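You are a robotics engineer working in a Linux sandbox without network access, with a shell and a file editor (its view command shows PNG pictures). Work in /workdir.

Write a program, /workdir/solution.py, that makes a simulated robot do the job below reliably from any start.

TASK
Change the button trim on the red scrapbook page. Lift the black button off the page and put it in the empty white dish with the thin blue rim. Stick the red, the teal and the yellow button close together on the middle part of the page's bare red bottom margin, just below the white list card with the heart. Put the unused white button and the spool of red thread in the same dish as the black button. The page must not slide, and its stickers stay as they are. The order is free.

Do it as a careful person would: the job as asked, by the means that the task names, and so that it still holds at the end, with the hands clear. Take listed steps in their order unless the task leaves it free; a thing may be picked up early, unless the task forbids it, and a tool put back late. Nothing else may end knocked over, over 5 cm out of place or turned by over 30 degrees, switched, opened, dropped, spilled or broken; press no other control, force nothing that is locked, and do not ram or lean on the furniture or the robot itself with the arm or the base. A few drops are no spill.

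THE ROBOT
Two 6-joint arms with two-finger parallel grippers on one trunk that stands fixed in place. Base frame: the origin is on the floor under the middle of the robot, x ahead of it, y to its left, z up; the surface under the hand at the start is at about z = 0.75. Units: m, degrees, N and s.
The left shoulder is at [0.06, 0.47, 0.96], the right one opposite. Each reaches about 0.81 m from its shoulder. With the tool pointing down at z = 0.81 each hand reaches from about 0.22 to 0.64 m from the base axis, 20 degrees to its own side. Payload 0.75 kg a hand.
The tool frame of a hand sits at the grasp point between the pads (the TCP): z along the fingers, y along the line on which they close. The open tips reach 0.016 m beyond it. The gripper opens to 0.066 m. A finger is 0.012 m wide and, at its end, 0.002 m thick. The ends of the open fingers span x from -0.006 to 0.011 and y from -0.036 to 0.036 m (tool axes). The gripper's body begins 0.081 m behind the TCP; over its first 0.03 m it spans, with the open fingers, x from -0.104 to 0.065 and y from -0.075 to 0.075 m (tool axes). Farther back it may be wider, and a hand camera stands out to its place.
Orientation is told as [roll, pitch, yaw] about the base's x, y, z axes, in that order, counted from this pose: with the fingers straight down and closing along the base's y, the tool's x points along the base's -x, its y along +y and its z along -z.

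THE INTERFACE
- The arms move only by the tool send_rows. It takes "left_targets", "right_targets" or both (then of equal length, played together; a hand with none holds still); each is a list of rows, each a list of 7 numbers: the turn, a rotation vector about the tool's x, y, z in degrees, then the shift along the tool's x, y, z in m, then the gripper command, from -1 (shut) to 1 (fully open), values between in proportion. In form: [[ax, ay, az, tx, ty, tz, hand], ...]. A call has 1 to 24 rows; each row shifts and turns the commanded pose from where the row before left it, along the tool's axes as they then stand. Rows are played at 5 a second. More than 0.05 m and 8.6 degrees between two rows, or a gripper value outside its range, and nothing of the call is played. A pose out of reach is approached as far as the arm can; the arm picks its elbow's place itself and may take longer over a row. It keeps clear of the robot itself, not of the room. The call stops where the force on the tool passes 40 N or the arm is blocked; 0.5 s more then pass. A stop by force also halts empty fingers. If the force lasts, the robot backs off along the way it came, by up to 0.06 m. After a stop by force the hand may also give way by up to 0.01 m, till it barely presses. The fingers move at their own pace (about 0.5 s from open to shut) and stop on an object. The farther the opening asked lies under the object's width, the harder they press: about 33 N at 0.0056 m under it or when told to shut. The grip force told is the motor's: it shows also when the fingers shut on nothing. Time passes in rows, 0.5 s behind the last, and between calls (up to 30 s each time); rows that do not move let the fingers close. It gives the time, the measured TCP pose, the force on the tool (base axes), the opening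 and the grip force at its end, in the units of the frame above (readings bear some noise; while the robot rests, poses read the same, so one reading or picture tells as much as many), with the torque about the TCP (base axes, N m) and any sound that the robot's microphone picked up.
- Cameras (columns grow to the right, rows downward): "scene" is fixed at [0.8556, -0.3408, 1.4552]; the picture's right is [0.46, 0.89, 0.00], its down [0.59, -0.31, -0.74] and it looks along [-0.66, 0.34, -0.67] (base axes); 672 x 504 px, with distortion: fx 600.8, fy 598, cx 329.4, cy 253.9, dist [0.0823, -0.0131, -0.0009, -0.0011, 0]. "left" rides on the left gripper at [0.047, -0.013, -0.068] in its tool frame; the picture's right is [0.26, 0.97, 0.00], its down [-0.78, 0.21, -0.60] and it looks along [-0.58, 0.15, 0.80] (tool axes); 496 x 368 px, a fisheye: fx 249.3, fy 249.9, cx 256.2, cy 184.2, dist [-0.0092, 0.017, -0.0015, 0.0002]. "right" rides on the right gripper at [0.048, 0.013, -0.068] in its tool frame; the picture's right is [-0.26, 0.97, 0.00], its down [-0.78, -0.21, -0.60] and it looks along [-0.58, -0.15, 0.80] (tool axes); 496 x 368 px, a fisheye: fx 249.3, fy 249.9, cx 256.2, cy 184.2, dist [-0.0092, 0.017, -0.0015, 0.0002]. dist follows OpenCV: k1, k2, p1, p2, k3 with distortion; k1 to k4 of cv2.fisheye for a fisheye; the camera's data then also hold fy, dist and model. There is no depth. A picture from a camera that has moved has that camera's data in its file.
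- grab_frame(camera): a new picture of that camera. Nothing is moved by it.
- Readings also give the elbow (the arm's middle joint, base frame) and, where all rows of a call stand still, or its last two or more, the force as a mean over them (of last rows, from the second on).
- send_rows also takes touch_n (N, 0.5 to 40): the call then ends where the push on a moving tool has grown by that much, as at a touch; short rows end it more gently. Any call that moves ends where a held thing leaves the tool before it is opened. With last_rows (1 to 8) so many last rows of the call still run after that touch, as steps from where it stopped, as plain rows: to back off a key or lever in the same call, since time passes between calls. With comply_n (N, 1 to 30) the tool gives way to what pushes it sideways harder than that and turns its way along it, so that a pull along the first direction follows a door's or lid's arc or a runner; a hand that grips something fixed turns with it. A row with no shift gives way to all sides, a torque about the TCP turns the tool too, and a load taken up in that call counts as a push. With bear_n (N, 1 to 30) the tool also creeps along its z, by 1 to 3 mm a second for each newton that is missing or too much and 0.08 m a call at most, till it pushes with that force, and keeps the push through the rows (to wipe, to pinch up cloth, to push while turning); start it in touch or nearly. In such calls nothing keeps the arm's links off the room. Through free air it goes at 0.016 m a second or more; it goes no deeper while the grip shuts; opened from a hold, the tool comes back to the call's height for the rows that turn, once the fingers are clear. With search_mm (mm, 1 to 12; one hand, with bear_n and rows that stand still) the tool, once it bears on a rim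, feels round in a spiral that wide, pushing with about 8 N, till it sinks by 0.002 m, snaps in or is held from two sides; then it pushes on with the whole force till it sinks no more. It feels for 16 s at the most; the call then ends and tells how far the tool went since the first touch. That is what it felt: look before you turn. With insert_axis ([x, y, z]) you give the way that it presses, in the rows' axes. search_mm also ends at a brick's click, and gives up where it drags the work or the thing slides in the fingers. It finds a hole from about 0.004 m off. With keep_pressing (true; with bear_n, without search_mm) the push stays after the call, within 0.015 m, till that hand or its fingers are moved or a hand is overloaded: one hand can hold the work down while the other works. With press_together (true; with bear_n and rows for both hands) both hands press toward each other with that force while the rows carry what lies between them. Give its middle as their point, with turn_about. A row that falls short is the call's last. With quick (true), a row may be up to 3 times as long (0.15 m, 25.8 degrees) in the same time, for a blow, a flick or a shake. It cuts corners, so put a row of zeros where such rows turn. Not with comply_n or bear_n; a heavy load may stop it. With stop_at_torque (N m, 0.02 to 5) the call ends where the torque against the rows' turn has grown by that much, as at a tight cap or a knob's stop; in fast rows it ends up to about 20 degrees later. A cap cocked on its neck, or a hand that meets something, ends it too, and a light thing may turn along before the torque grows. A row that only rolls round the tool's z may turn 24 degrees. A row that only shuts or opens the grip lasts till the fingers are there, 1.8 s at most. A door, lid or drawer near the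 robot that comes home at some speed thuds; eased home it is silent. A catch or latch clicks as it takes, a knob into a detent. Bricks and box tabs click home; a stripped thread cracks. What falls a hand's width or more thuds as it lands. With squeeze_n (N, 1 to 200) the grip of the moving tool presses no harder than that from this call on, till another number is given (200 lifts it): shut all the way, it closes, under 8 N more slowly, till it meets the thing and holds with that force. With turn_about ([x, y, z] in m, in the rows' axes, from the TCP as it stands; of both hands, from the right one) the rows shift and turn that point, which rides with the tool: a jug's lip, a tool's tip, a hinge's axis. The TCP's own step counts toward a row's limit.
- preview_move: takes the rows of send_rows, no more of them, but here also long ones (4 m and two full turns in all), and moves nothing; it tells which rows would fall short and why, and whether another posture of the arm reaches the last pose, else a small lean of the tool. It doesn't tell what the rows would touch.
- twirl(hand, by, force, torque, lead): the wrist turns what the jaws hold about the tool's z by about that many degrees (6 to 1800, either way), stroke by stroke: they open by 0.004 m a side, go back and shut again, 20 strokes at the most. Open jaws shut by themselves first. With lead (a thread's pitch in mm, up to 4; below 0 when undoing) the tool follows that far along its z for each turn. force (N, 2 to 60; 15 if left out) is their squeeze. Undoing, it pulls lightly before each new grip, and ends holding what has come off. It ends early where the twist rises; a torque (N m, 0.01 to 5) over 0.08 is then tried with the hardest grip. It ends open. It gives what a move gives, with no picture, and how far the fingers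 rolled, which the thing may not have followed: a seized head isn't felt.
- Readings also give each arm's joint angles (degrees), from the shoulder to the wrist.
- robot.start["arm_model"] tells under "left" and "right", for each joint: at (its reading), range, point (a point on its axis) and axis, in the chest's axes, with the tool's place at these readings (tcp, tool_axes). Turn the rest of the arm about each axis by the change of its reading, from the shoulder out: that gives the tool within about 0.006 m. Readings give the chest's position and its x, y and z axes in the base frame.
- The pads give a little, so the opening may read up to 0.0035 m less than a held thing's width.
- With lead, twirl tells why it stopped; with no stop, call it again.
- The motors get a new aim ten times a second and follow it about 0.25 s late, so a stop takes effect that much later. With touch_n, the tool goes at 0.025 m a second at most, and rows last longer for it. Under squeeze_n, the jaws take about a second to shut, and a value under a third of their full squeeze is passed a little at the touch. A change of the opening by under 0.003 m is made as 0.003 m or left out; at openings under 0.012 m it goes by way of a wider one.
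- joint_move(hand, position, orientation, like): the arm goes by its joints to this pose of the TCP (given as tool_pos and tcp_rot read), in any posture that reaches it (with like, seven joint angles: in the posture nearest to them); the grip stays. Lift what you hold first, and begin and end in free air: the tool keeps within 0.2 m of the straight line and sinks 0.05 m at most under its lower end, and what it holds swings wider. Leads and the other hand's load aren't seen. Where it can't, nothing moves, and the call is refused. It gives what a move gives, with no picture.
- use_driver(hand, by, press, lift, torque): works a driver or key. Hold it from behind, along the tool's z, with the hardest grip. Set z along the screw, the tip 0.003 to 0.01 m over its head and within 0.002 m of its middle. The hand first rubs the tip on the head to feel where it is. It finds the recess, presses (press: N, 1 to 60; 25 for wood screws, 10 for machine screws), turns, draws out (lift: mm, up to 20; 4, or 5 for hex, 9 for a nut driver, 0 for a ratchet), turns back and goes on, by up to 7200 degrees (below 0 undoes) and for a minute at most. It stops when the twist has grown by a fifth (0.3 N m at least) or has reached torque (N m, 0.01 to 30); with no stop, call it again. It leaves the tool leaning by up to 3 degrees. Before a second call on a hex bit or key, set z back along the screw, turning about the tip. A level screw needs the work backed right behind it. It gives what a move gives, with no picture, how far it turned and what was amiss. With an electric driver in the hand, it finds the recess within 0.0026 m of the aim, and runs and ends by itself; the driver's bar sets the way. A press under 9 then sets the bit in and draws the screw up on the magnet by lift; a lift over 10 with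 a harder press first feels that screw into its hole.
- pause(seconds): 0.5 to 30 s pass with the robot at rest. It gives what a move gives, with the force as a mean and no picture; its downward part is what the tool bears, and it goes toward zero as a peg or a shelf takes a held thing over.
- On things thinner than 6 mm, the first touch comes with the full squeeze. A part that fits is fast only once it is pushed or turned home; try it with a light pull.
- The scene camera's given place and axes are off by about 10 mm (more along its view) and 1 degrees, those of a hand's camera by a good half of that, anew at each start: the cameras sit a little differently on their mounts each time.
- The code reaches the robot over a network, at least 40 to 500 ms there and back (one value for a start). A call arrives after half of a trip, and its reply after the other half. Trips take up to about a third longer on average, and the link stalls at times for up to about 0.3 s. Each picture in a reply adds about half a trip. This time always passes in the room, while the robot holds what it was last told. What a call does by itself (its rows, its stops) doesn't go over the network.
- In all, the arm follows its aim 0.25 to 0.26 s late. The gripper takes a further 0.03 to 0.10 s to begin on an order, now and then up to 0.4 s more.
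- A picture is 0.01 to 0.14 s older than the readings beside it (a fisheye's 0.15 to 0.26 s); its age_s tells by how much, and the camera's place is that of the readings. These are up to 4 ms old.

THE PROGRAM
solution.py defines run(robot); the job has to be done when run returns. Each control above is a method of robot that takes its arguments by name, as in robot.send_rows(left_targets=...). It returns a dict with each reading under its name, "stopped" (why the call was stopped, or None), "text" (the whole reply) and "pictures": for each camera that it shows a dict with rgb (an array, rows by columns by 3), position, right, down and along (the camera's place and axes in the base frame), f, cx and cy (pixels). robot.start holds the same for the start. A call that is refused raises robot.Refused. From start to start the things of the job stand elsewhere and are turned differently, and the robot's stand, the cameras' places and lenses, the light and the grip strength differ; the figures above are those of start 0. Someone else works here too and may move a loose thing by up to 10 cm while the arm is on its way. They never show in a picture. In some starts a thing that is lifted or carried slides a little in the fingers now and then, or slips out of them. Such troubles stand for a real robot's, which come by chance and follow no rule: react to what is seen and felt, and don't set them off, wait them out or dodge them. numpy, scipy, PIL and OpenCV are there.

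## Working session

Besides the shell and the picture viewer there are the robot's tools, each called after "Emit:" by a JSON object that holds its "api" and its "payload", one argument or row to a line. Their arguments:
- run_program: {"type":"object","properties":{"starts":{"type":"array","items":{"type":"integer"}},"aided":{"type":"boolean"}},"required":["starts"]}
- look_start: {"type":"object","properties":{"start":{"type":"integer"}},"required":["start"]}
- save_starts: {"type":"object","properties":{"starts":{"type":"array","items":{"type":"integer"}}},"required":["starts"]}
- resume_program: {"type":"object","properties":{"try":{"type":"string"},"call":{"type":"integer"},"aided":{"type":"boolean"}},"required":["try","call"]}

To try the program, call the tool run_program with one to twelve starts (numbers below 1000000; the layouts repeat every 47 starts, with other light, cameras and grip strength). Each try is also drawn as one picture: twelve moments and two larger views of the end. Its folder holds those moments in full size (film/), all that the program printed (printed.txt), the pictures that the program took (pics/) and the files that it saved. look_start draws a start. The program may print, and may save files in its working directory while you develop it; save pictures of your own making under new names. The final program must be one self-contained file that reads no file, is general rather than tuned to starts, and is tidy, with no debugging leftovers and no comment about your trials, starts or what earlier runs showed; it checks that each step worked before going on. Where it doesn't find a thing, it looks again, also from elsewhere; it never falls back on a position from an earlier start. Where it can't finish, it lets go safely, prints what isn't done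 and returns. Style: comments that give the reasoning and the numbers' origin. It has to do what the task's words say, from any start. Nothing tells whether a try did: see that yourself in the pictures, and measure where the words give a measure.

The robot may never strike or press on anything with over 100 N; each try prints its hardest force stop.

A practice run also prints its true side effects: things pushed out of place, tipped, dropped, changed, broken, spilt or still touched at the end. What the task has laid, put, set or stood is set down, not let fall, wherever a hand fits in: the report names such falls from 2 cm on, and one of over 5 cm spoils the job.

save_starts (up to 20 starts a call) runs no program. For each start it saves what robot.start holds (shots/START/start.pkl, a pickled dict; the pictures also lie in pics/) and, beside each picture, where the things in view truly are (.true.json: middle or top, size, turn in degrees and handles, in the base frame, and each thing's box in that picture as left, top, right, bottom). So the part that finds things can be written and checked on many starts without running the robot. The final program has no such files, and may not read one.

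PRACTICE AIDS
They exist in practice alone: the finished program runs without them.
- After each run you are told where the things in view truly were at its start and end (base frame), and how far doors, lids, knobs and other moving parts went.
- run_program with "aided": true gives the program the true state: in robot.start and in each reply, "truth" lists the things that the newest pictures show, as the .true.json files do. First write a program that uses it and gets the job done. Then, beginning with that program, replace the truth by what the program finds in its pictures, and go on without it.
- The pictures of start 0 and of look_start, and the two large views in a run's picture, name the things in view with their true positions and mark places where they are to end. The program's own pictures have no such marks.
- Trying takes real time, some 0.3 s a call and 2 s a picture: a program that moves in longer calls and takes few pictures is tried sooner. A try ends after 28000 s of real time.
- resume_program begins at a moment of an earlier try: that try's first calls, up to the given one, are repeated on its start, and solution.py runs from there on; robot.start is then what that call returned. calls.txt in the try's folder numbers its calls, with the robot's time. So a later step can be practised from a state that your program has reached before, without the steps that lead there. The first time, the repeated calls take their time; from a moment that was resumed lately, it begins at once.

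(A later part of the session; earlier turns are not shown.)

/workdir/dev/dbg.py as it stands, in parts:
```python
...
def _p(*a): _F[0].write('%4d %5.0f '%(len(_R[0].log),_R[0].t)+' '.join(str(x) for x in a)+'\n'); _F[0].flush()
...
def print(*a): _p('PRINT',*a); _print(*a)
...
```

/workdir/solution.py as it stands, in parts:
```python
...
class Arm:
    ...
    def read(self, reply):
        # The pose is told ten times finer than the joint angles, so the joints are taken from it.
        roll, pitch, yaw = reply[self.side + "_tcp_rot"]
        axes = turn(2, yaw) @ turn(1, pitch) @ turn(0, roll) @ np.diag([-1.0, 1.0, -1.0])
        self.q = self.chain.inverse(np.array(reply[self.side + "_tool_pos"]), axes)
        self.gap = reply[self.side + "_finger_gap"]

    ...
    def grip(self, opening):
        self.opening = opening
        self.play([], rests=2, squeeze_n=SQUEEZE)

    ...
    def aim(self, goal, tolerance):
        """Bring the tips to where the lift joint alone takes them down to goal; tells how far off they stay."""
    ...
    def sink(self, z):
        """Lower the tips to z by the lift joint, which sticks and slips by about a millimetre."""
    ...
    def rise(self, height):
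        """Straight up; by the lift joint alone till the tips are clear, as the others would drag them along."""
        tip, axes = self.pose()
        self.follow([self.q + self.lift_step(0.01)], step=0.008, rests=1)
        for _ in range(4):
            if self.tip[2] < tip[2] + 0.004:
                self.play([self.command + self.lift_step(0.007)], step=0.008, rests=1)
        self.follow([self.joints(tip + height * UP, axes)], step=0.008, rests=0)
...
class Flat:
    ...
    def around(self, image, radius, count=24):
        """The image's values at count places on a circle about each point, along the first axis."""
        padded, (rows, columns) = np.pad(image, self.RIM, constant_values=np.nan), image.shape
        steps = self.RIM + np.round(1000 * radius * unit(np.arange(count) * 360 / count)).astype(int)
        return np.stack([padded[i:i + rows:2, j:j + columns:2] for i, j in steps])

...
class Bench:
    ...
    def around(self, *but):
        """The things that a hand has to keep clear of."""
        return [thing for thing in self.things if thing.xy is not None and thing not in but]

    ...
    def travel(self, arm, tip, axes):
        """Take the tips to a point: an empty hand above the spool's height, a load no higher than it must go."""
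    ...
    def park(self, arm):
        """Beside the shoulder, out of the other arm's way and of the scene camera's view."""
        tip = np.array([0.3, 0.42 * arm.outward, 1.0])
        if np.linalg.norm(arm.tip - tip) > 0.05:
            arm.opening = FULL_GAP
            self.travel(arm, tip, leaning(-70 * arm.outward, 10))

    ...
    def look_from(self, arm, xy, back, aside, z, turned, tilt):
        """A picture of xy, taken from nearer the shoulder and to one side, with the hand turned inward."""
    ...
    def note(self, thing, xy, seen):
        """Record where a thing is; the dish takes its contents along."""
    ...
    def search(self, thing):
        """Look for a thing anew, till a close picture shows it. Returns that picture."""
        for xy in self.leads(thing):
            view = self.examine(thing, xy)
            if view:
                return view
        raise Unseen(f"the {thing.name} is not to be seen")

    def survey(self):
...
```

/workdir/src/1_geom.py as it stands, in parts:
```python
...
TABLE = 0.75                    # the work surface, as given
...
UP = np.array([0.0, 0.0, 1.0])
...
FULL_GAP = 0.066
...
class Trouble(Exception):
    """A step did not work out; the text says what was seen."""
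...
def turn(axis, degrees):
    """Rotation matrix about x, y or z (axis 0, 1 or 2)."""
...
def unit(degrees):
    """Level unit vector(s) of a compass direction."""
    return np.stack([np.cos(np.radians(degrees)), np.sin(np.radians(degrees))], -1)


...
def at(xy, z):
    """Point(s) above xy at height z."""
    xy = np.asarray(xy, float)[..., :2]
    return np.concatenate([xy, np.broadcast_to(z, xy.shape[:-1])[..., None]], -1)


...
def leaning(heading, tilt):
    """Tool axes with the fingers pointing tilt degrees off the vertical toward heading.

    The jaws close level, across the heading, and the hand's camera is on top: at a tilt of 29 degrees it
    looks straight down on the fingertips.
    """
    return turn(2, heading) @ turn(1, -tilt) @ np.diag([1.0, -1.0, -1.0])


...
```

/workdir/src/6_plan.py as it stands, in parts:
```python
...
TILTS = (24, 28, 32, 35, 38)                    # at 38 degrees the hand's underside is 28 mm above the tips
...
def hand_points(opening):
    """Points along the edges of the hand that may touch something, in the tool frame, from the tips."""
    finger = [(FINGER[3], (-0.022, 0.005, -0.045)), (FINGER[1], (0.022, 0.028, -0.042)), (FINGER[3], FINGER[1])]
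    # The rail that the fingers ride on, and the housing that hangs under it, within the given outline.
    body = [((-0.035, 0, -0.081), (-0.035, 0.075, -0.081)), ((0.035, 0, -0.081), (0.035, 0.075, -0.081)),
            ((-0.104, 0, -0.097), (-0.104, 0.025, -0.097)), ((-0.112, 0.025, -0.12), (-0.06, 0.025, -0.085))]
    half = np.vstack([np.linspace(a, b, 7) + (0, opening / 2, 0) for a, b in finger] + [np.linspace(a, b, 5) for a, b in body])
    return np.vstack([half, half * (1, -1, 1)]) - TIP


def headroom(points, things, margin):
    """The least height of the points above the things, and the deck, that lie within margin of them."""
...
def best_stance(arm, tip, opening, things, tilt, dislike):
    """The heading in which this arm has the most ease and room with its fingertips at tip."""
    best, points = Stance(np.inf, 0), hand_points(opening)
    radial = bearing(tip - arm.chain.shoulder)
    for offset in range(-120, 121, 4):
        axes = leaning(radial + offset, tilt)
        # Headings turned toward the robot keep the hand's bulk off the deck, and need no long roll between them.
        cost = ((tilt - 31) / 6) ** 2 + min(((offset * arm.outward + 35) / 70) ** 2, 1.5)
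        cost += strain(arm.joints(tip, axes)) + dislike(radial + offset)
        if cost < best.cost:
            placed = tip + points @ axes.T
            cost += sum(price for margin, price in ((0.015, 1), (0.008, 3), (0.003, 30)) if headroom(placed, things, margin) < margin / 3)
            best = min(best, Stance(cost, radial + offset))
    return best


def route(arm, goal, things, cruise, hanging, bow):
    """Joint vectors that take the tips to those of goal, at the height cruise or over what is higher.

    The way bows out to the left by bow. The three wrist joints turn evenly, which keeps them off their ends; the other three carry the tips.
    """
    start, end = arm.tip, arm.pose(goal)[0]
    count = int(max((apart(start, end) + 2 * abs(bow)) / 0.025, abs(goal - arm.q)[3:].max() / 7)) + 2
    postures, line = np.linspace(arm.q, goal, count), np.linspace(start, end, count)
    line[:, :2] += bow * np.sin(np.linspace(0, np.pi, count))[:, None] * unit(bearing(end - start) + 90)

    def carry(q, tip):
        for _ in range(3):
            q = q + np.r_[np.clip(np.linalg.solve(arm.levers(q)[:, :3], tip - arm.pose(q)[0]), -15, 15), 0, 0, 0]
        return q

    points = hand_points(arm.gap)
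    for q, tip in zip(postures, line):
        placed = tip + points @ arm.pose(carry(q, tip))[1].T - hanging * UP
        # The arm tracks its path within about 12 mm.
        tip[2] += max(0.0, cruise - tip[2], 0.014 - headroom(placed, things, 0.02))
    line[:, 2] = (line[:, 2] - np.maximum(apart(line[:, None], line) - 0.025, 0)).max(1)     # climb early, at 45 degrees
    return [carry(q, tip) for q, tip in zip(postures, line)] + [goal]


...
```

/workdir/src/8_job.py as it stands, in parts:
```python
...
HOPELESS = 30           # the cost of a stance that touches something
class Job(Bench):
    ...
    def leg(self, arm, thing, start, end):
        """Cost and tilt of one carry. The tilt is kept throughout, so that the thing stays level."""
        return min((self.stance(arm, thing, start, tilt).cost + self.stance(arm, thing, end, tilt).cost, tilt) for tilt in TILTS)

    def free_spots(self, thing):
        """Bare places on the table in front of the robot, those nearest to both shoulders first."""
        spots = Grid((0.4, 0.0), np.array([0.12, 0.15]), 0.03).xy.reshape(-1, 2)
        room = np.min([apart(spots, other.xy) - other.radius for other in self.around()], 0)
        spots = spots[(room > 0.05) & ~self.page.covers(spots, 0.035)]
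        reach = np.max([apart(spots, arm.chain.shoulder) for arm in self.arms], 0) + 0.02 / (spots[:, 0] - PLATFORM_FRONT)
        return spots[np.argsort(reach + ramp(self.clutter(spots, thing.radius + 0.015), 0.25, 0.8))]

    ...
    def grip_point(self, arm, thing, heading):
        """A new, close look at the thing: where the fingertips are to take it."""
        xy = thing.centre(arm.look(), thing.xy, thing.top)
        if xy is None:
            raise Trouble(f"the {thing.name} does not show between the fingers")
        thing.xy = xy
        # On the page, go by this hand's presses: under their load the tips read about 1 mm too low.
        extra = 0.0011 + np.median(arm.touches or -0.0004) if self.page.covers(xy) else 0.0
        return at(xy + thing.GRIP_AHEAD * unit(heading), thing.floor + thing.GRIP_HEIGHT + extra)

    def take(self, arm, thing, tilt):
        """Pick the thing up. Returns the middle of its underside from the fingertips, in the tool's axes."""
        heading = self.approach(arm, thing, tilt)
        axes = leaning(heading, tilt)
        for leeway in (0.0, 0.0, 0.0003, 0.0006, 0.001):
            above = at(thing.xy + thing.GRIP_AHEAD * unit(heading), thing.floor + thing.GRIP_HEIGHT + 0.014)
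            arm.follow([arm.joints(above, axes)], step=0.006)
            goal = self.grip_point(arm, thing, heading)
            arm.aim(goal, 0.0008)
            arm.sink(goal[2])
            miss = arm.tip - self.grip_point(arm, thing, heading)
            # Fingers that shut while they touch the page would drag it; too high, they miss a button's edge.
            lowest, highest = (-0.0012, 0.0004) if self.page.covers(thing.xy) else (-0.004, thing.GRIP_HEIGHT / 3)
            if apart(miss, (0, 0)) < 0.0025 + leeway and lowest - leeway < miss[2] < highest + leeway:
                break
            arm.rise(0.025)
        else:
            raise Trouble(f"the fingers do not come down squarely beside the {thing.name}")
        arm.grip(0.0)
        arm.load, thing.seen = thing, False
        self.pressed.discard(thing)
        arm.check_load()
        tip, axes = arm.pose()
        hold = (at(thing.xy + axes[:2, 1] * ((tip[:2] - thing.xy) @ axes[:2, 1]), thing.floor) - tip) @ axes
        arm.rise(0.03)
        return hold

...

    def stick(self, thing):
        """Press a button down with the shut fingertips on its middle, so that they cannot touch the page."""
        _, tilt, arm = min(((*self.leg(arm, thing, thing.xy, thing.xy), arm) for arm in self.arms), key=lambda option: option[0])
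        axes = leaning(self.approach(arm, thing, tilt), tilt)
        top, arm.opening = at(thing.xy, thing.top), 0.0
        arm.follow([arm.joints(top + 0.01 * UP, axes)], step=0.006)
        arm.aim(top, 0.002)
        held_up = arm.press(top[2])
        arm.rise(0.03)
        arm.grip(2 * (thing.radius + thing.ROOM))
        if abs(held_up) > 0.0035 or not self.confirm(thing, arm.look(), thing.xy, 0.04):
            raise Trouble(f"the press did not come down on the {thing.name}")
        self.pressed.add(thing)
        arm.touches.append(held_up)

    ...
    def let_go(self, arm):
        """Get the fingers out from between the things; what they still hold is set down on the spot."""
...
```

View /workdir/pics/show.png

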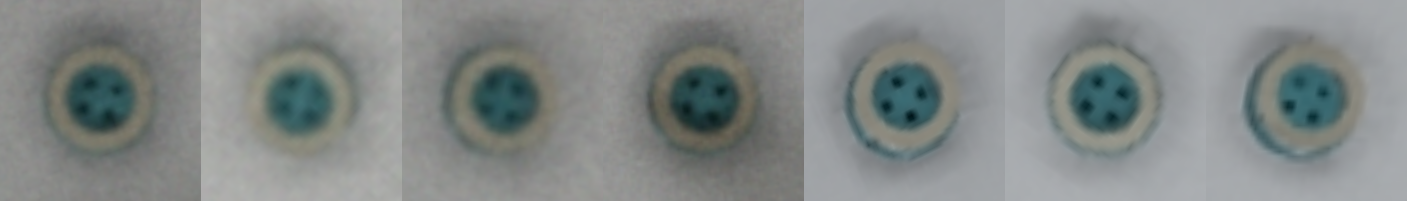

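```bash
cd /workdir && python3 - <<'EOF'
def sub(f,a,b):
    s=open(f).read(); assert s.count(a)==1,(f,a,s.count(a)); open(f,'w').write(s.replace(a,b))
f='src/6_plan.py'
sub(f,'''    # The rail that the fingers ride on, and the housing that hangs under it, within the given outline.
    body = [((-0.035, 0, -0.081), (-0.035, 0.075, -0.081)), ((0.035, 0, -0.081), (0.035, 0.075, -0.081)),
''','''    # The rail that the fingers ride on, the camera above it and the housing under it, within the given outline.
    body = [((-0.035, 0, -0.081), (-0.035, 0.075, -0.081)), ((0.035, 0, -0.081), (0.035, 0.075, -0.081)),
            ((0.065, 0, -0.081), (0.065, 0.035, -0.081)), ((0.055, 0, -0.062), (0.055, 0.03, -0.062)),
''')
sub(f,'''    """The heading in which this arm has the most ease and room with its fingertips at tip."""
''','''    """The heading in which this arm has the most ease and room with its fingertips at tip."""
''')
sub(f,'''        cost = ((tilt - 31) / 6) ** 2 + min(((offset * arm.outward + 35) / 70) ** 2, 1.5)
''','''        cost = min(((offset * arm.outward + 35) / 70) ** 2, 1.5)
''')
sub(f,'''    The jaws close level''' if False else '''        tip[2] += max(0.0, cruise - tip[2], 0.014 - headroom(placed, things, 0.02))
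''','''        tip[2] += max(0.0, cruise - tip[2], 0.014 - min(headroom(placed, things, 0.02), placed[:, 2].min() - TABLE))
''')
f='src/1_geom.py'
sub(f,'''    looks straight down on the fingertips.
    """
    return turn(2, heading) @ turn(1, -tilt) @ np.diag([1.0, -1.0, -1.0])''','''    looks straight down on the fingertips. With a tilt below 0 the hand is rolled over, camera underneath.
    """
    return turn(2, heading) @ turn(1, -abs(tilt)) @ np.diag([np.sign(tilt), -np.sign(tilt), -1.0])''')
f='src/8_job.py'
sub(f,'''        return min((self.stance(arm, thing, start, tilt).cost + self.stance(arm, thing, end, tilt).cost, tilt) for tilt in TILTS)
''','''        return min((sum(self.stance(arm, thing, xy, tilt).cost + ((tilt - 31) / 6) ** 2 for xy in (start, end)), tilt) for tilt in TILTS)
''')
sub(f,'''    def stick(self, thing):''','''    def turn_over(self, thing):
        """Right a button that lies on its face: hold it on edge just above the table, and let it tip over.

        The two tilts, as steep as the housing and the camera allow, add up to 100 degrees.
        """
        steep, rolled, options = 42, -58, []
        for arm, spot in itertools.product(self.arms, self.free_spots(thing)[:6]):
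            tip = at(spot, TABLE + thing.radius + 0.003)
            stance = best_stance(arm, tip, 2 * thing.radius + 0.012, self.around(thing), rolled, lambda heading: 0)
            options.append((stance.cost + self.stance(arm, thing, thing.xy, steep).cost, stance.heading, arm, spot))
        cost, heading, arm, spot = min(options, key=lambda option: option[0], default=(np.inf,) * 4)
        if cost > HOPELESS:
            raise Trouble(f"there is no room to turn the {thing.name} over")
        hold = self.take(arm, thing, steep) + leaning(0, steep).T @ UP * thing.height / 2
        axes = leaning(heading, rolled)
        goal = at(spot, TABLE + thing.radius + 0.003) - axes @ hold
        self.travel(arm, goal + 0.02 * UP, axes)
        arm.aim(goal, 0.005)
        arm.sink(goal[2])
        arm.load = None
        self.note(thing, spot - 0.012 * unit(heading), seen=False)
        arm.grip(2 * thing.radius + 0.012)
        arm.rise(0.05)

    def stick(self, thing):''')
sub(f,'''        for leeway in (0.0, 0.0, 0.0003, 0.0006, 0.001):''','''        for leeway in (0.0, 0.0, 0.0, 0.0, 0.0002, 0.0004, 0.0007, 0.001):''')
sub(f,'extra = 0.0011 +','extra = 0.0013 +')
sub(f,'(-0.0012, 0.0004) if','(-0.0009, 0.00015) if')
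EOF
cat > dev/exp7.py <<'EOF'
def run(robot):
    j=Job(robot); j.survey()
    for t in (j.red,j.yellow,j.white,j.black,j.teal):
        for i in range(3):
            try:
                if not t.seen: j.search(t)
                j.turn_over(t); break
            except Trouble as e: print(e); j.let_go(j.active); t.seen=False
        a=j.active; a.opening=FULL_GAP; _p('FLIPPED',t.name,t.xy,a.q)
        for st in((0,0,TABLE+0.07,40),(0.05,0,TABLE+0.13,10)): j.look_from(a,t.xy,*st,34); _p('SHOT')
    for a in j.arms: j.park(a)
EOF
cat src/*.py dev/exp7.py dev/dbg.py > solution.py
```

```text
(no output)
```

Emit:
{"api": "run_program", "payload": {
  "starts": [15]
}}

```text
start 15: the program crashed; ended at 764 s after 328 calls; force stops 0; side effects: none; picture: runs/024_start15/film.png
truly, at the start (base frame, m): self-adhesive button middle [0.621, 0.075, 0.754], turned -70.0 degrees; bead dish middle [0.314, -0.033, 0.762], turned 153.0 degrees; self-adhesive button middle [0.243, 0.189, 0.753], turned 150.0 degrees; page bottom margin top [0.568, 0.054, 0.75], turned -95.0 degrees; self-adhesive button middle [0.329, 0.199, 0.753], turned -14.0 degrees; self-adhesive button middle [0.424, -0.062, 0.753], turned -10.0 degrees; self-adhesive button middle [0.382, -0.207, 0.753], turned -2.0 degrees; thread spool middle [0.283, -0.163, 0.771], turned 134.0 degrees
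truly, at the end (base frame, m): self-adhesive button middle [0.462, 0.072, 0.752], turned 17.0 degrees; bead dish middle [0.314, -0.033, 0.762], turned 153.0 degrees; self-adhesive button middle [0.468, -0.024, 0.753], turned 3.0 degrees; page bottom margin top [0.567, 0.052, 0.75], turned -95.0 degrees; self-adhesive button middle [0.329, 0.199, 0.753], turned -14.0 degrees; self-adhesive button middle [0.374, 0.041, 0.753], turned 174.0 degrees; self-adhesive button middle [0.492, -0.064, 0.765], turned 167.0 degrees; thread spool middle [0.283, -0.163, 0.771], turned 134.0 degrees; black paper offcut middle [0.566, 0.386, 0.75], its own corners [[0.525, 0.392, 0.75], [0.558, 0.351, 0.75], [0.604, 0.375, 0.75], [0.576, 0.427, 0.75]], 100% lying open; film strip paper middle [0.593, 0.339, 0.75], its own corners [[0.566, 0.348, 0.75], [0.577, 0.316, 0.75], [0.62, 0.331, 0.75], [0.61, 0.363, 0.75]], 100% lying open; white tape roll middle [0.595, 0.418, 0.757], turned -90.0 degrees; round paper tag middle [0.627, 0.379, 0.753], its own corners [[0.608, 0.398, 0.752], [0.607, 0.358, 0.753], [0.647, 0.36, 0.754], [0.647, 0.401, 0.753]], 100% lying open; sheet of clear wrapping film middle [0.617, 0.405, 0.751], its own corners [[0.568, 0.483, 0.75], [0.549, 0.344, 0.75], [0.666, 0.325, 0.752], [0.684, 0.47, 0.753]], 100% lying open; backing card middle [0.619, 0.402, 0.752], its own corners [[0.572, 0.473, 0.751], [0.558, 0.345, 0.751], [0.664, 0.33, 0.753], [0.681, 0.46, 0.754]], 100% lying open; short piece of twine middle [0.641, 0.084, 0.753]; brown tape roll middle [0.687, 0.286, 0.753], turned -90.0 degrees
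the white button is not where it seemed to be
the black button is not where it seemed to be
the teal button does not show between the fingers
the teal button does not show between the fingers
the left hand was sent out of reach
Traceback (most recent call last):
  File "solution.py", line 1559, in run
    try: _run(rec)
         ~~~~^^^^^
  File "solution.py", line 1517, in run
    for st in((0,0,TABLE+0.07,40),(0.05,0,TABLE+0.13,10)): j.look_from(a,t.xy,*st,34); _p('SHOT')
                                                           ~~~~~~~~~~~^^^^^^^^^^^^^^^
  File "solution.py", line 1036, in look_from
    self.travel(arm, tip, axes)
    ~~~~~~~~~~~^^^^^^^^^^^^^^^^
  File "solution.py", line 1008, in travel
    return arm.follow(lowest_route(arm, arm.joints(tip, axes), self.around(load), cruise, hanging))
           ~~~~~~~~~~^^^^^^^^^^^^^^^^^^^^^^^^^^^^^^^^^^^^^^^^^^^^^^^^^^^^^^^^^^^^^^^^^^^^^^^^^^^^^^
  File "solution.py", line 327, in follow
    self.play(commands, **options)
    ~~~~~~~~~^^^^^^^^^^^^^^^^^^^^^
  File "solution.py", line 316, in play
    raise Halt(f"the {self.side} hand was {reply['stopped'] or 'sent out of reach'}")
<run_path>.Halt: the left hand was sent out of reach
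```

```bash
cd /workdir; ls; wc -l src/*.py; cat dev/exp7.py; cat runs/024_start15/out.txt | tail -60; ls runs/024_start15
```

```text
dev
pics
runs
shots
solution.py
src
src_bak1
src_bak2
start0
  222 src/1_geom.py
  174 src/2_arm.py
  136 src/3_calib.py
  106 src/4_page.py
  239 src/5_things.py
   92 src/6_plan.py
  222 src/7_bench.py
  316 src/8_job.py
 1507 total
def run(robot):
    j=Job(robot); j.survey()
    for t in (j.red,j.yellow,j.white,j.black,j.teal):
        for i in range(3):
            try:
                if not t.seen: j.search(t)
                j.turn_over(t); break
            except Trouble as e: print(e); j.let_go(j.active); t.seen=False
        a=j.active; a.opening=FULL_GAP; _p('FLIPPED',t.name,t.xy,a.q)
        for st in((0,0,TABLE+0.07,40),(0.05,0,TABLE+0.13,10)): j.look_from(a,t.xy,*st,34); _p('SHOT')
    for a in j.arms: j.park(a)
 179   373   centre black button d[-0.1  0.1] 0.81
 183   379   centre black button d[0.1 0.7] 0.81
 186   382   aim miss 0.6 h 6.5 q [-43.  18.  45.  45.  31. 116.]
 190   386   sink -0.4 tip [618.2  84.6 754.6]
 191   386   centre black button d[-0.1  0.1] 0.83
 192   388   grip 0.0 -> 21.9 tip [618.3  85.  754.5]
 194   391 TOOK black button hold [-1.9 -0.   2.2]
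 197   400   aim miss 3.5 h 30.6 q [-32.  39.  91. -96.  33. 136.]
 201   411   sink 0.3 tip [458.4  92.3 764.8]
 202   412   grip 35.0 -> 34.9 tip [458.7  92.2 764.8]
 204   415 FLIPPED black button [0.46 0.1 ] [-32.65  43.39  92.62 -86.41  31.55 124.4 ]
 207   423 SHOT
 209   427 SHOT
 211   432   locate dish [234.  54.] 0.20 n1
 211   432   locate teal button [321. 205.] 0.94 n1
 211   432   centre teal button d[1.7 0.1] 0.85
 213   434   centre teal button d[-0.3  0.3] 0.82
 223   473   aim miss 391.0 h 183.0 q [-80.  71. 125. -95.  59. -29.]
 255   617   sink 138.8 tip [-54.5  97.2 891.3]
 256   617   centre teal button dNone 0.00
 256   617 PRINT the teal button does not show between the fingers
 260   631   locate teal button [322.9 203.9] 0.95 n1
 260   631   centre teal button d[0.5 0.9] 0.86
 262   634   locate dish [234.  50.] 0.18 n1
 262   634   locate teal button [321.9 205.3] 0.95 n1
 262   634   centre teal button d[0.5 0.1] 0.87
 264   636   centre teal button d[-0.1 -0.1] 0.84
 270   654   aim miss 29.6 h 166.9 q [-77.  73. 124.  84.  60. 152.]
 286   713   sink 28.9 tip [321.8 272.7 781.4]
 287   713   centre teal button dNone 0.00
 287   713 PRINT the teal button does not show between the fingers
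 302   740   locate teal button [706.5 -29.5] 0.04 n1
 306   744   locate teal button [706.5 -27.5] 0.04 n1
 310   747   locate teal button [706.5 -29.5] 0.04 n1
 314   751   locate teal button [706.5 -27.5] 0.04 n1
 318   754   locate teal button [706.5 -29.5] 0.04 n1
 322   758   locate teal button [706.5 -29.5] 0.05 n1
 325   761 PRINT the left hand was sent out of reach
 325   761 FLIPPED teal button [0.32 0.21] [ -40.49   85.76  112.27    5.8    47.72 -149.48]
 328   764 Traceback (most recent call last):
  File "solution.py", line 1559, in run
    try: _run(rec)
         ~~~~^^^^^
  File "solution.py", line 1517, in run
    for st in((0,0,TABLE+0.07,40),(0.05,0,TABLE+0.13,10)): j.look_from(a,t.xy,*st,34); _p('SHOT')
                                                           ~~~~~~~~~~~^^^^^^^^^^^^^^^
  File "solution.py", line 1036, in look_from
    self.travel(arm, tip, axes)
    ~~~~~~~~~~~^^^^^^^^^^^^^^^^
  File "solution.py", line 1008, in travel
    return arm.follow(lowest_route(arm, arm.joints(tip, axes), self.around(load), cruise, hanging))
           ~~~~~~~~~~^^^^^^^^^^^^^^^^^^^^^^^^^^^^^^^^^^^^^^^^^^^^^^^^^^^^^^^^^^^^^^^^^^^^^^^^^^^^^^
  File "solution.py", line 327, in follow
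    self.play(commands, **options)
    ~~~~~~~~~^^^^^^^^^^^^^^^^^^^^^
  File "solution.py", line 316, in play
    raise Halt(f"the {self.side} hand was {reply['stopped'] or 'sent out of reach'}")
<run_path>.Halt: the left hand was sent out of reach

 328   764 END cpu 60
calls.txt
film
film.png
log.pkl
out.txt
pics
printed.txt
solution.py
```

```bash
cd /workdir; cat src/1_geom.py src/2_arm.py
```

```text
"""Change the button trim on a scrapbook page.

The arms' readings are a centimetre and some degrees off, so the program first calibrates joints and
cameras against the print on the page and against its own fingertips. Each thing is then taken and set
down under the eye of the hand's camera, with the fingers leaning away from the shoulder: upright they
do not reach the page. Units: metres, degrees, newtons; base frame unless told otherwise.
"""
import collections
import contextlib
import itertools

import cv2
import numpy as np
from scipy import ndimage
from scipy.optimize import least_squares
from scipy.spatial.transform import Rotation

TABLE = 0.75                    # the work surface, as given
PAPER = TABLE + 0.0003          # the page's red paper; its photos and cards lie up to 5 mm higher
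UP = np.array([0.0, 0.0, 1.0])

# Outline of a finger's end in the tool frame, with y counted outward from the pad: far end and near end of
# the back's edge, the two corners of the tip, far end of the pad's edge. Measured in the hand cameras.
FINGER = np.array([[13.46, 11.76, -8.0], [8.42, 1.97, 16.0], [5.81, 0.07, 16.06],
                   [-1.27, -0.04, 15.86], [-12.24, 2.98, -15.0]]) / 1000
TIP = np.array([-0.0013, 0.0, 0.016])   # between the two tip corners that are lowest when the hand leans
FULL_GAP = 0.066
SQUEEZE = 20                    # ample for these light things, and it leaves the thread undented


class Trouble(Exception):
    """A step did not work out; the text says what was seen."""


class Halt(Trouble):
    """The robot ended a move early."""


class Unseen(Trouble):
    """A thing was not found, though the whole table was searched."""


# ---------------------------------------------------------------- geometry

def turn(axis, degrees):
    """Rotation matrix about x, y or z (axis 0, 1 or 2)."""
    c, s = np.cos(np.radians(degrees)), np.sin(np.radians(degrees))
    i, j = (axis + 1) % 3, (axis + 2) % 3
    m = np.eye(3)
    m[i, i], m[i, j], m[j, i], m[j, j] = c, -s, s, c
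    return m


def twist(vector):
    """Rotation matrix of a rotation vector in degrees."""
    return cv2.Rodrigues(np.radians(np.asarray(vector, float)))[0]


def unit(degrees):
    """Level unit vector(s) of a compass direction."""
    return np.stack([np.cos(np.radians(degrees)), np.sin(np.radians(degrees))], -1)


def bearing(vector):
    return np.degrees(np.arctan2(vector[1], vector[0]))


def wrap(degrees):
    return (degrees + 180) % 360 - 180


def at(xy, z):
    """Point(s) above xy at height z."""
    xy = np.asarray(xy, float)[..., :2]
    return np.concatenate([xy, np.broadcast_to(z, xy.shape[:-1])[..., None]], -1)


def apart(a, b):
    """Level distance."""
    return np.linalg.norm(np.asarray(a)[..., :2] - np.asarray(b)[..., :2], axis=-1)


def leaning(heading, tilt):
    """Tool axes with the fingers pointing tilt degrees off the vertical toward heading.

    The jaws close level, across the heading, and the hand's camera is on top: at a tilt of 29 degrees it
    looks straight down on the fingertips. With a tilt below 0 the hand is rolled over, camera underneath.
    """
    return turn(2, heading) @ turn(1, -abs(tilt)) @ np.diag([np.sign(tilt), -np.sign(tilt), -1.0])


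class Chain:
    """Kinematics of one arm. Joints: swing, lift, elbow bend, forearm roll, wrist bend, hand roll."""

    TOOL = turn(1, 90)      # tool axes in the forearm's frame with a straight wrist

    def __init__(self, start, side):
        model = start["arm_model"][side]
        points = np.array(model["point"])
        self.shoulder = points[1] + start["chest position"]
        self.upper = np.linalg.norm(points[3] - points[1])
        self.fore = np.linalg.norm(points[5] - points[3])
        self.hand = np.linalg.norm(model["tcp"] - points[5])

    def forward(self, q):
        swing = turn(2, q[0])
        forearm = swing @ turn(1, q[2] - q[1])
        axes = forearm @ turn(0, q[3]) @ turn(1, q[4]) @ turn(0, q[5]) @ self.TOOL
        elbow = self.shoulder + self.upper * (swing @ turn(1, -q[1]))[:, 0]
        return elbow + self.fore * forearm[:, 0] + self.hand * axes[:, 2], axes

    def inverse(self, position, axes):
        """Joints with the elbow up and the wrist bent down; beyond reach the elbow comes out straight."""
        wrist = position - self.hand * axes[:, 2] - self.shoulder
        span, a, b = np.linalg.norm(wrist), self.upper, self.fore
        bend = np.arccos(np.clip((span ** 2 - a * a - b * b) / (2 * a * b), -1, 1))
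        lift = np.degrees(np.arcsin(wrist[2] / span) + np.arctan2(b * np.sin(bend), a + b * np.cos(bend)))
        swing, bend = bearing(wrist), np.degrees(bend)
        m = (turn(2, swing) @ turn(1, bend - lift)).T @ axes @ self.TOOL.T
        wrist_joints = np.arctan2([m[1, 0], np.hypot(m[0, 1], m[0, 2]), m[0, 1]], [-m[2, 0], m[0, 0], m[0, 2]])
        return np.r_[swing, lift, bend, np.degrees(wrist_joints)]


# ---------------------------------------------------------------- cameras

def sample(image, pixels):
    """Image values (all channels) at fractional pixels of any shape."""
    flat = np.nan_to_num(pixels).astype(np.float32)
    rows = flat.reshape(-1, flat.shape[-2], 2)
    values = cv2.remap(image, rows, None, cv2.INTER_LINEAR, borderMode=cv2.BORDER_CONSTANT)
    return values.reshape(pixels.shape[:-1] + image.shape[2:])


class View:
    """A picture with its lens. Its pose follows the owner's calibration (an Arm or the SceneCamera)."""

    def __init__(self, picture, owner, q=None, gap=None):
        self.rgb = np.asarray(picture["rgb"], np.float32)
        self.focal = np.array([picture["f"], picture.get("fy", picture["f"])])
        self.middle = np.array([picture["cx"], picture["cy"]])
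        self.dist = np.array(picture.get("dist", np.zeros(5)), float)
        self.fisheye = picture.get("model") == "fisheye"
        self.owner, self.q, self.gap = owner, q, gap
        self.features = None
        self.place()
        self.valid = self.usable_pixels()

    def place(self):
        self.position, self.axes = self.owner.camera_pose(self.q, self.owner.errors)

    def pixels(self, rays):
        """Pixels of directions given in the camera's axes."""
        d, across = self.dist, np.hypot(rays[..., 0], rays[..., 1]) + 1e-12
        angle = np.arctan2(across, rays[..., 2])
        if self.fisheye:
            t = np.minimum(angle, 1.6) ** 2
            flat = rays[..., :2] * (angle * (1 + t * (d[0] + t * (d[1] + t * (d[2] + t * d[3])))) / across)[..., None]
        else:
            radius = np.tan(np.minimum(angle, 0.9))     # the lens formula holds only near the picture
            x, y, t = rays[..., 0] * radius / across, rays[..., 1] * radius / across, radius ** 2
            k = 1 + t * (d[0] + t * (d[1] + t * d[4]))
            flat = np.stack([x * k + 2 * d[2] * x * y + d[3] * (t + 2 * x * x),
                             y * k + d[2] * (t + 2 * y * y) + 2 * d[3] * x * y], -1)
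        return flat * self.focal + self.middle

    def project(self, points):
        return self.pixels((points - self.position) @ self.axes)

    def usable_pixels(self):
        """1 where the picture shows the room: not the fingers, nor the fisheye's dark corners."""
        valid = np.zeros(self.rgb.shape[:2], np.float32)
        valid[2:-2, 2:-2] = 1
        if self.q is None:
            return valid
        rows, columns = np.indices(valid.shape)
        valid[np.hypot(columns - self.middle[0], rows - self.middle[1]) > 1.04 * self.focal[0]] = 0
        position, axes = self.owner.mount(self.owner.errors)
        knuckle = [[0.02, 0.08, -0.07], [0.025, 0.036, -0.048], [0.024, 0.024, -0.04]]
        bulk = np.vstack([knuckle, FINGER, [[-0.03, 0.004, -0.07], [-0.03, 0.08, -0.07]]])
        for side in (1, -1):
            corners = (bulk + [0, self.gap / 2, 0]) * [1, side, 1]
            outline = np.concatenate([np.linspace(a, b, 8) for a, b in zip(corners, np.roll(corners, -1, 0))])
            outline = np.round(self.pixels((outline - position) @ axes)).astype(np.int32)
            cv2.fillPoly(valid, [outline], 0)
            cv2.polylines(valid, [outline], True, 0, 5)
        return valid

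    def colours(self, points):
        """Colours at points in the room, and whether the picture shows each."""
        pixels = self.project(points)
        return sample(self.rgb, pixels), sample(self.valid, pixels) > 0.99


class Grid:
    """A square patch of the table as an image: rows run along x, columns along y."""

    def __init__(self, middle, half, step):
        self.step, self.corner = step, np.asarray(middle)[:2] - half
        count = np.round(2 * np.broadcast_to(half, 2) / step).astype(int) + 1
        self.xy = self.corner + step * np.moveaxis(np.indices(count), 0, -1)

    def picture(self, view, z):
        """What the view shows of the level plane at height z, as seen from straight above."""
        return view.colours(at(self.xy, z))


def picture_pose(picture):
    axes = np.column_stack([picture["right"], picture["down"], picture["along"]])
    return np.array(picture["position"], float), Rotation.from_matrix(axes).as_matrix()


class SceneCamera:
    """The fixed camera; errors are its shift (mm) and its turn (degrees) from the given pose."""

    SPREAD = np.array([10, 10, 10, 1, 1, 1.0])      # as given for this camera

    def __init__(self, picture):
        self.position, self.axes = picture_pose(picture)
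        self.errors = np.zeros(6)

    def camera_pose(self, _, errors):
        return self.position + errors[:3] / 1000, twist(errors[3:]) @ self.axes
# ---------------------------------------------------------------- the arms

class Arm:
    """One arm with its camera. Joint vectors q are as read; points and axes are true, by the calibration.

    errors: six joint offsets (degrees), then the camera's shift (mm) and turn (degrees) on its mount.
    """

    SPREAD = np.array([1.5, 1, 1, 2.5, 2, 2, 5, 5, 5, 0.4, 0.4, 0.5])
    # How far a joint's command must come back before friction lets the joint turn round: a little under
    # what the readings show, so that a correction falls short rather than overshoots.
    PLAY = np.array([0.25, 2.0, 0.7, 0.6, 0.5, 0.6])
    PRESS = 0.014       # the soft joints bear with about 0.5 N for each millimetre of command: 7 N

    def __init__(self, robot, side):
        self.robot, self.side, self.chain = robot, side, Chain(robot.start, side)
        self.outward = 1 if side == "left" else -1
        self.errors = np.zeros(12)
        self.read(robot.start)
        position, axes = self.chain.forward(self.q)
        camera, camera_axes = picture_pose(robot.start["pictures"][side])
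        self.given_mount = (camera - position) @ axes, axes.T @ camera_axes
        self.command = self.q.copy()
        self.opening, self.load = FULL_GAP, None
        self.touches = []       # how far above a known surface the tips read when they pressed on it
        self.lead = np.array([-self.PLAY / 2, self.PLAY / 2])   # command minus reading, moving back and forth
        self.lead[:, 1] += 0.5                                  # the arm's weight makes the lift joint sag

    def read(self, reply):
        # The pose is told ten times finer than the joint angles, so the joints are taken from it.
        roll, pitch, yaw = reply[self.side + "_tcp_rot"]
        axes = turn(2, yaw) @ turn(1, pitch) @ turn(0, roll) @ np.diag([-1.0, 1.0, -1.0])
        self.q = self.chain.inverse(np.array(reply[self.side + "_tool_pos"]), axes)
        self.gap = reply[self.side + "_finger_gap"]

    def mount(self, errors):
        return self.given_mount[0] + errors[6:9] / 1000, twist(errors[9:]) @ self.given_mount[1]

    def camera_pose(self, q, errors):
        position, axes = self.chain.forward(q + errors[:6])
        shift, mount_axes = self.mount(errors)
        return position + axes @ shift, axes @ mount_axes

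    def pose(self, q=None):
        """The true place of the fingertips and the tool's true axes."""
        position, axes = self.chain.forward((self.q if q is None else q) + self.errors[:6])
        return position + axes @ TIP, axes

    @property
    def tip(self):
        return self.pose()[0]

    def joints(self, tip, axes):
        return self.chain.inverse(tip - axes @ TIP, axes) - self.errors[:6]

    def levers(self, q=None):
        """How the fingertips move (m per degree) with each joint, as columns."""
        q = self.q if q is None else q
        tip = self.pose(q)[0]
        return np.column_stack([(self.pose(q + 0.1 * e)[0] - tip) * 10 for e in np.eye(6)])

    def look(self):
        picture = self.robot.grab_frame(camera=self.side)["pictures"][self.side]
        return View(picture, self, self.q.copy(), self.gap)

    def play(self, commands, step=0.04, rests=2, **options):
        """Command a list of joint vectors, in rows of at most step and 7.5 degrees, then some rows of rest."""
        grip = float(np.clip(2 * self.opening / FULL_GAP - 1, -1, 1))

        def row(a, b):
            (position, axes), (next_position, next_axes) = self.chain.forward(a), self.chain.forward(b)
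            return np.r_[Rotation.from_matrix(axes.T @ next_axes).as_rotvec(degrees=True), (next_position - position) @ axes]

        def stations_after(a, b):
            for count in itertools.count(1):
                stations = np.linspace(a, b, count + 1)
                sizes = np.linalg.norm(np.reshape([row(*pair) for pair in zip(stations, stations[1:])], (-1, 2, 3)), axis=2)
                if (sizes < (7.5, step)).all():
                    return stations[1:]

        commands = [self.command, *commands]
        stations = [q for pair in zip(commands, commands[1:]) for q in stations_after(*pair)] + commands[-1:] * rests
        for part in np.array_split(stations, -(-len(stations) // 24)):
            rows = [[*row(*pair).tolist(), grip] for pair in zip([self.command, *part], part)]
            try:
                reply = self.robot.send_rows(**{self.side + "_targets": rows}, **options)
            except self.robot.Refused as refusal:
                raise Halt(f"a move of the {self.side} hand was refused: {refusal}") from refusal
            self.read(reply)
            halted = reply["stopped"] or "out of reach" in reply["text"]
            self.command = self.q.copy() if halted else part[-1]        # a halt takes the command back to the hand
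            self.check_load()
            if halted:
                raise Halt(f"the {self.side} hand was {reply['stopped'] or 'sent out of reach'}")

    def follow(self, path, **options):
        """Move through joint vectors, leading each joint by what its friction needs in its direction."""
        lead, turned_at, sense, commands = self.command - self.q, self.q, np.zeros(6), []
        for before, q in zip([self.q, *path], path):
            way = np.sign(q - before) * (abs(q - before) > 0.02)
            turned_at = np.where((way != 0) & (way != sense), before, turned_at)
            sense = np.where(way != 0, way, sense)
            lead = np.select([way > 0, way < 0], [np.maximum(lead, self.lead[1]), np.minimum(lead, self.lead[0])], lead)
            commands.append(q + lead)
        self.play(commands, **options)
        for joint in np.flatnonzero((self.q - turned_at) * sense > 0.1):
            forth, lag = int(sense[joint] > 0), (self.command - self.q)[joint]
            self.lead[forth, joint] = lag
            if joint != 1:      # the lift joint's friction grows with its load: one way tells little of the other
                self.lead[1 - forth, joint] = lag - sense[joint] * self.PLAY[joint]

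    def nudge(self, goal):
        """A move of a few millimetres by swing, lift and wrist alone.

        The nearly straight elbow would have to turn far for it, and make the lift joint turn round.
        """
        joints, levers = [0, 1, 4], self.levers()
        change = np.zeros(6)
        change[joints] = np.linalg.solve(levers[:, joints], goal - self.tip)
        change[abs(change) * np.linalg.norm(levers, axis=0) < 0.0004] = 0
        self.follow([self.q + change], step=0.006, rests=1)

    def lift_step(self, height):
        """The turn of the lift joint alone that raises the tips by height.

        Friction holds the other joints meanwhile, so the tips do not wander while they touch the page.
        """
        return np.eye(6)[1] * height / self.levers()[2, 1]

    def grip(self, opening):
        self.opening = opening
        self.play([], rests=2, squeeze_n=SQUEEZE)

    def check_load(self):
        """The pads give, so a held thing reads up to 3.5 mm thinner than it is."""
        load = self.load
        if load and not load.widths[0] - 0.0045 < self.gap < load.widths[1] + 0.002:
            load.xy, self.load = self.tip[:2], None
            raise Trouble(f"the {load.name} is not held: the fingers are {self.gap * 1000:.0f} mm apart")

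    def aim(self, goal, tolerance):
        """Bring the tips to where the lift joint alone takes them down to goal; tells how far off they stay."""
        for tries_left in range(5, -1, -1):
            lever = self.levers()[:, 1]
            arc, height = lever / lever[2], self.tip[2] - goal[2]
            miss = apart(self.tip, goal + arc * height)
            if miss < tolerance or not tries_left:
                return miss
            # Each nudge goes down a little: turning the lift joint round would cost its whole play.
            self.nudge(goal + arc * max(height - 0.0008, min(height, 0.004)))

    def sink(self, z):
        """Lower the tips to z by the lift joint, which sticks and slips by about a millimetre."""
        for _ in range(6):
            rest = self.tip[2] - z
            if rest < 0.0005:
                break
            self.play([self.command - self.lift_step(max(rest - 0.001, 0.001))], step=0.0015, rests=1)
        # Left at the edge of its play, the joint would creep on.
        self.play([self.command + np.eye(6)[1] * self.PLAY[1] / 3], rests=0)

    def press(self, z):
        """Bear on what lies at height z for a second. Tells how far above z the tips were held up."""
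        self.play([self.command - self.lift_step(self.tip[2] - z + self.PRESS)], step=0.002, rests=3)
        return self.tip[2] - z

    def rise(self, height):
        """Straight up; by the lift joint alone till the tips are clear, as the others would drag them along."""
        tip, axes = self.pose()
        self.follow([self.q + self.lift_step(0.01)], step=0.008, rests=1)
        for _ in range(4):
            if self.tip[2] < tip[2] + 0.004:
                self.play([self.command + self.lift_step(0.007)], step=0.008, rests=1)
        self.follow([self.joints(tip + height * UP, axes)], step=0.008, rests=0)
```

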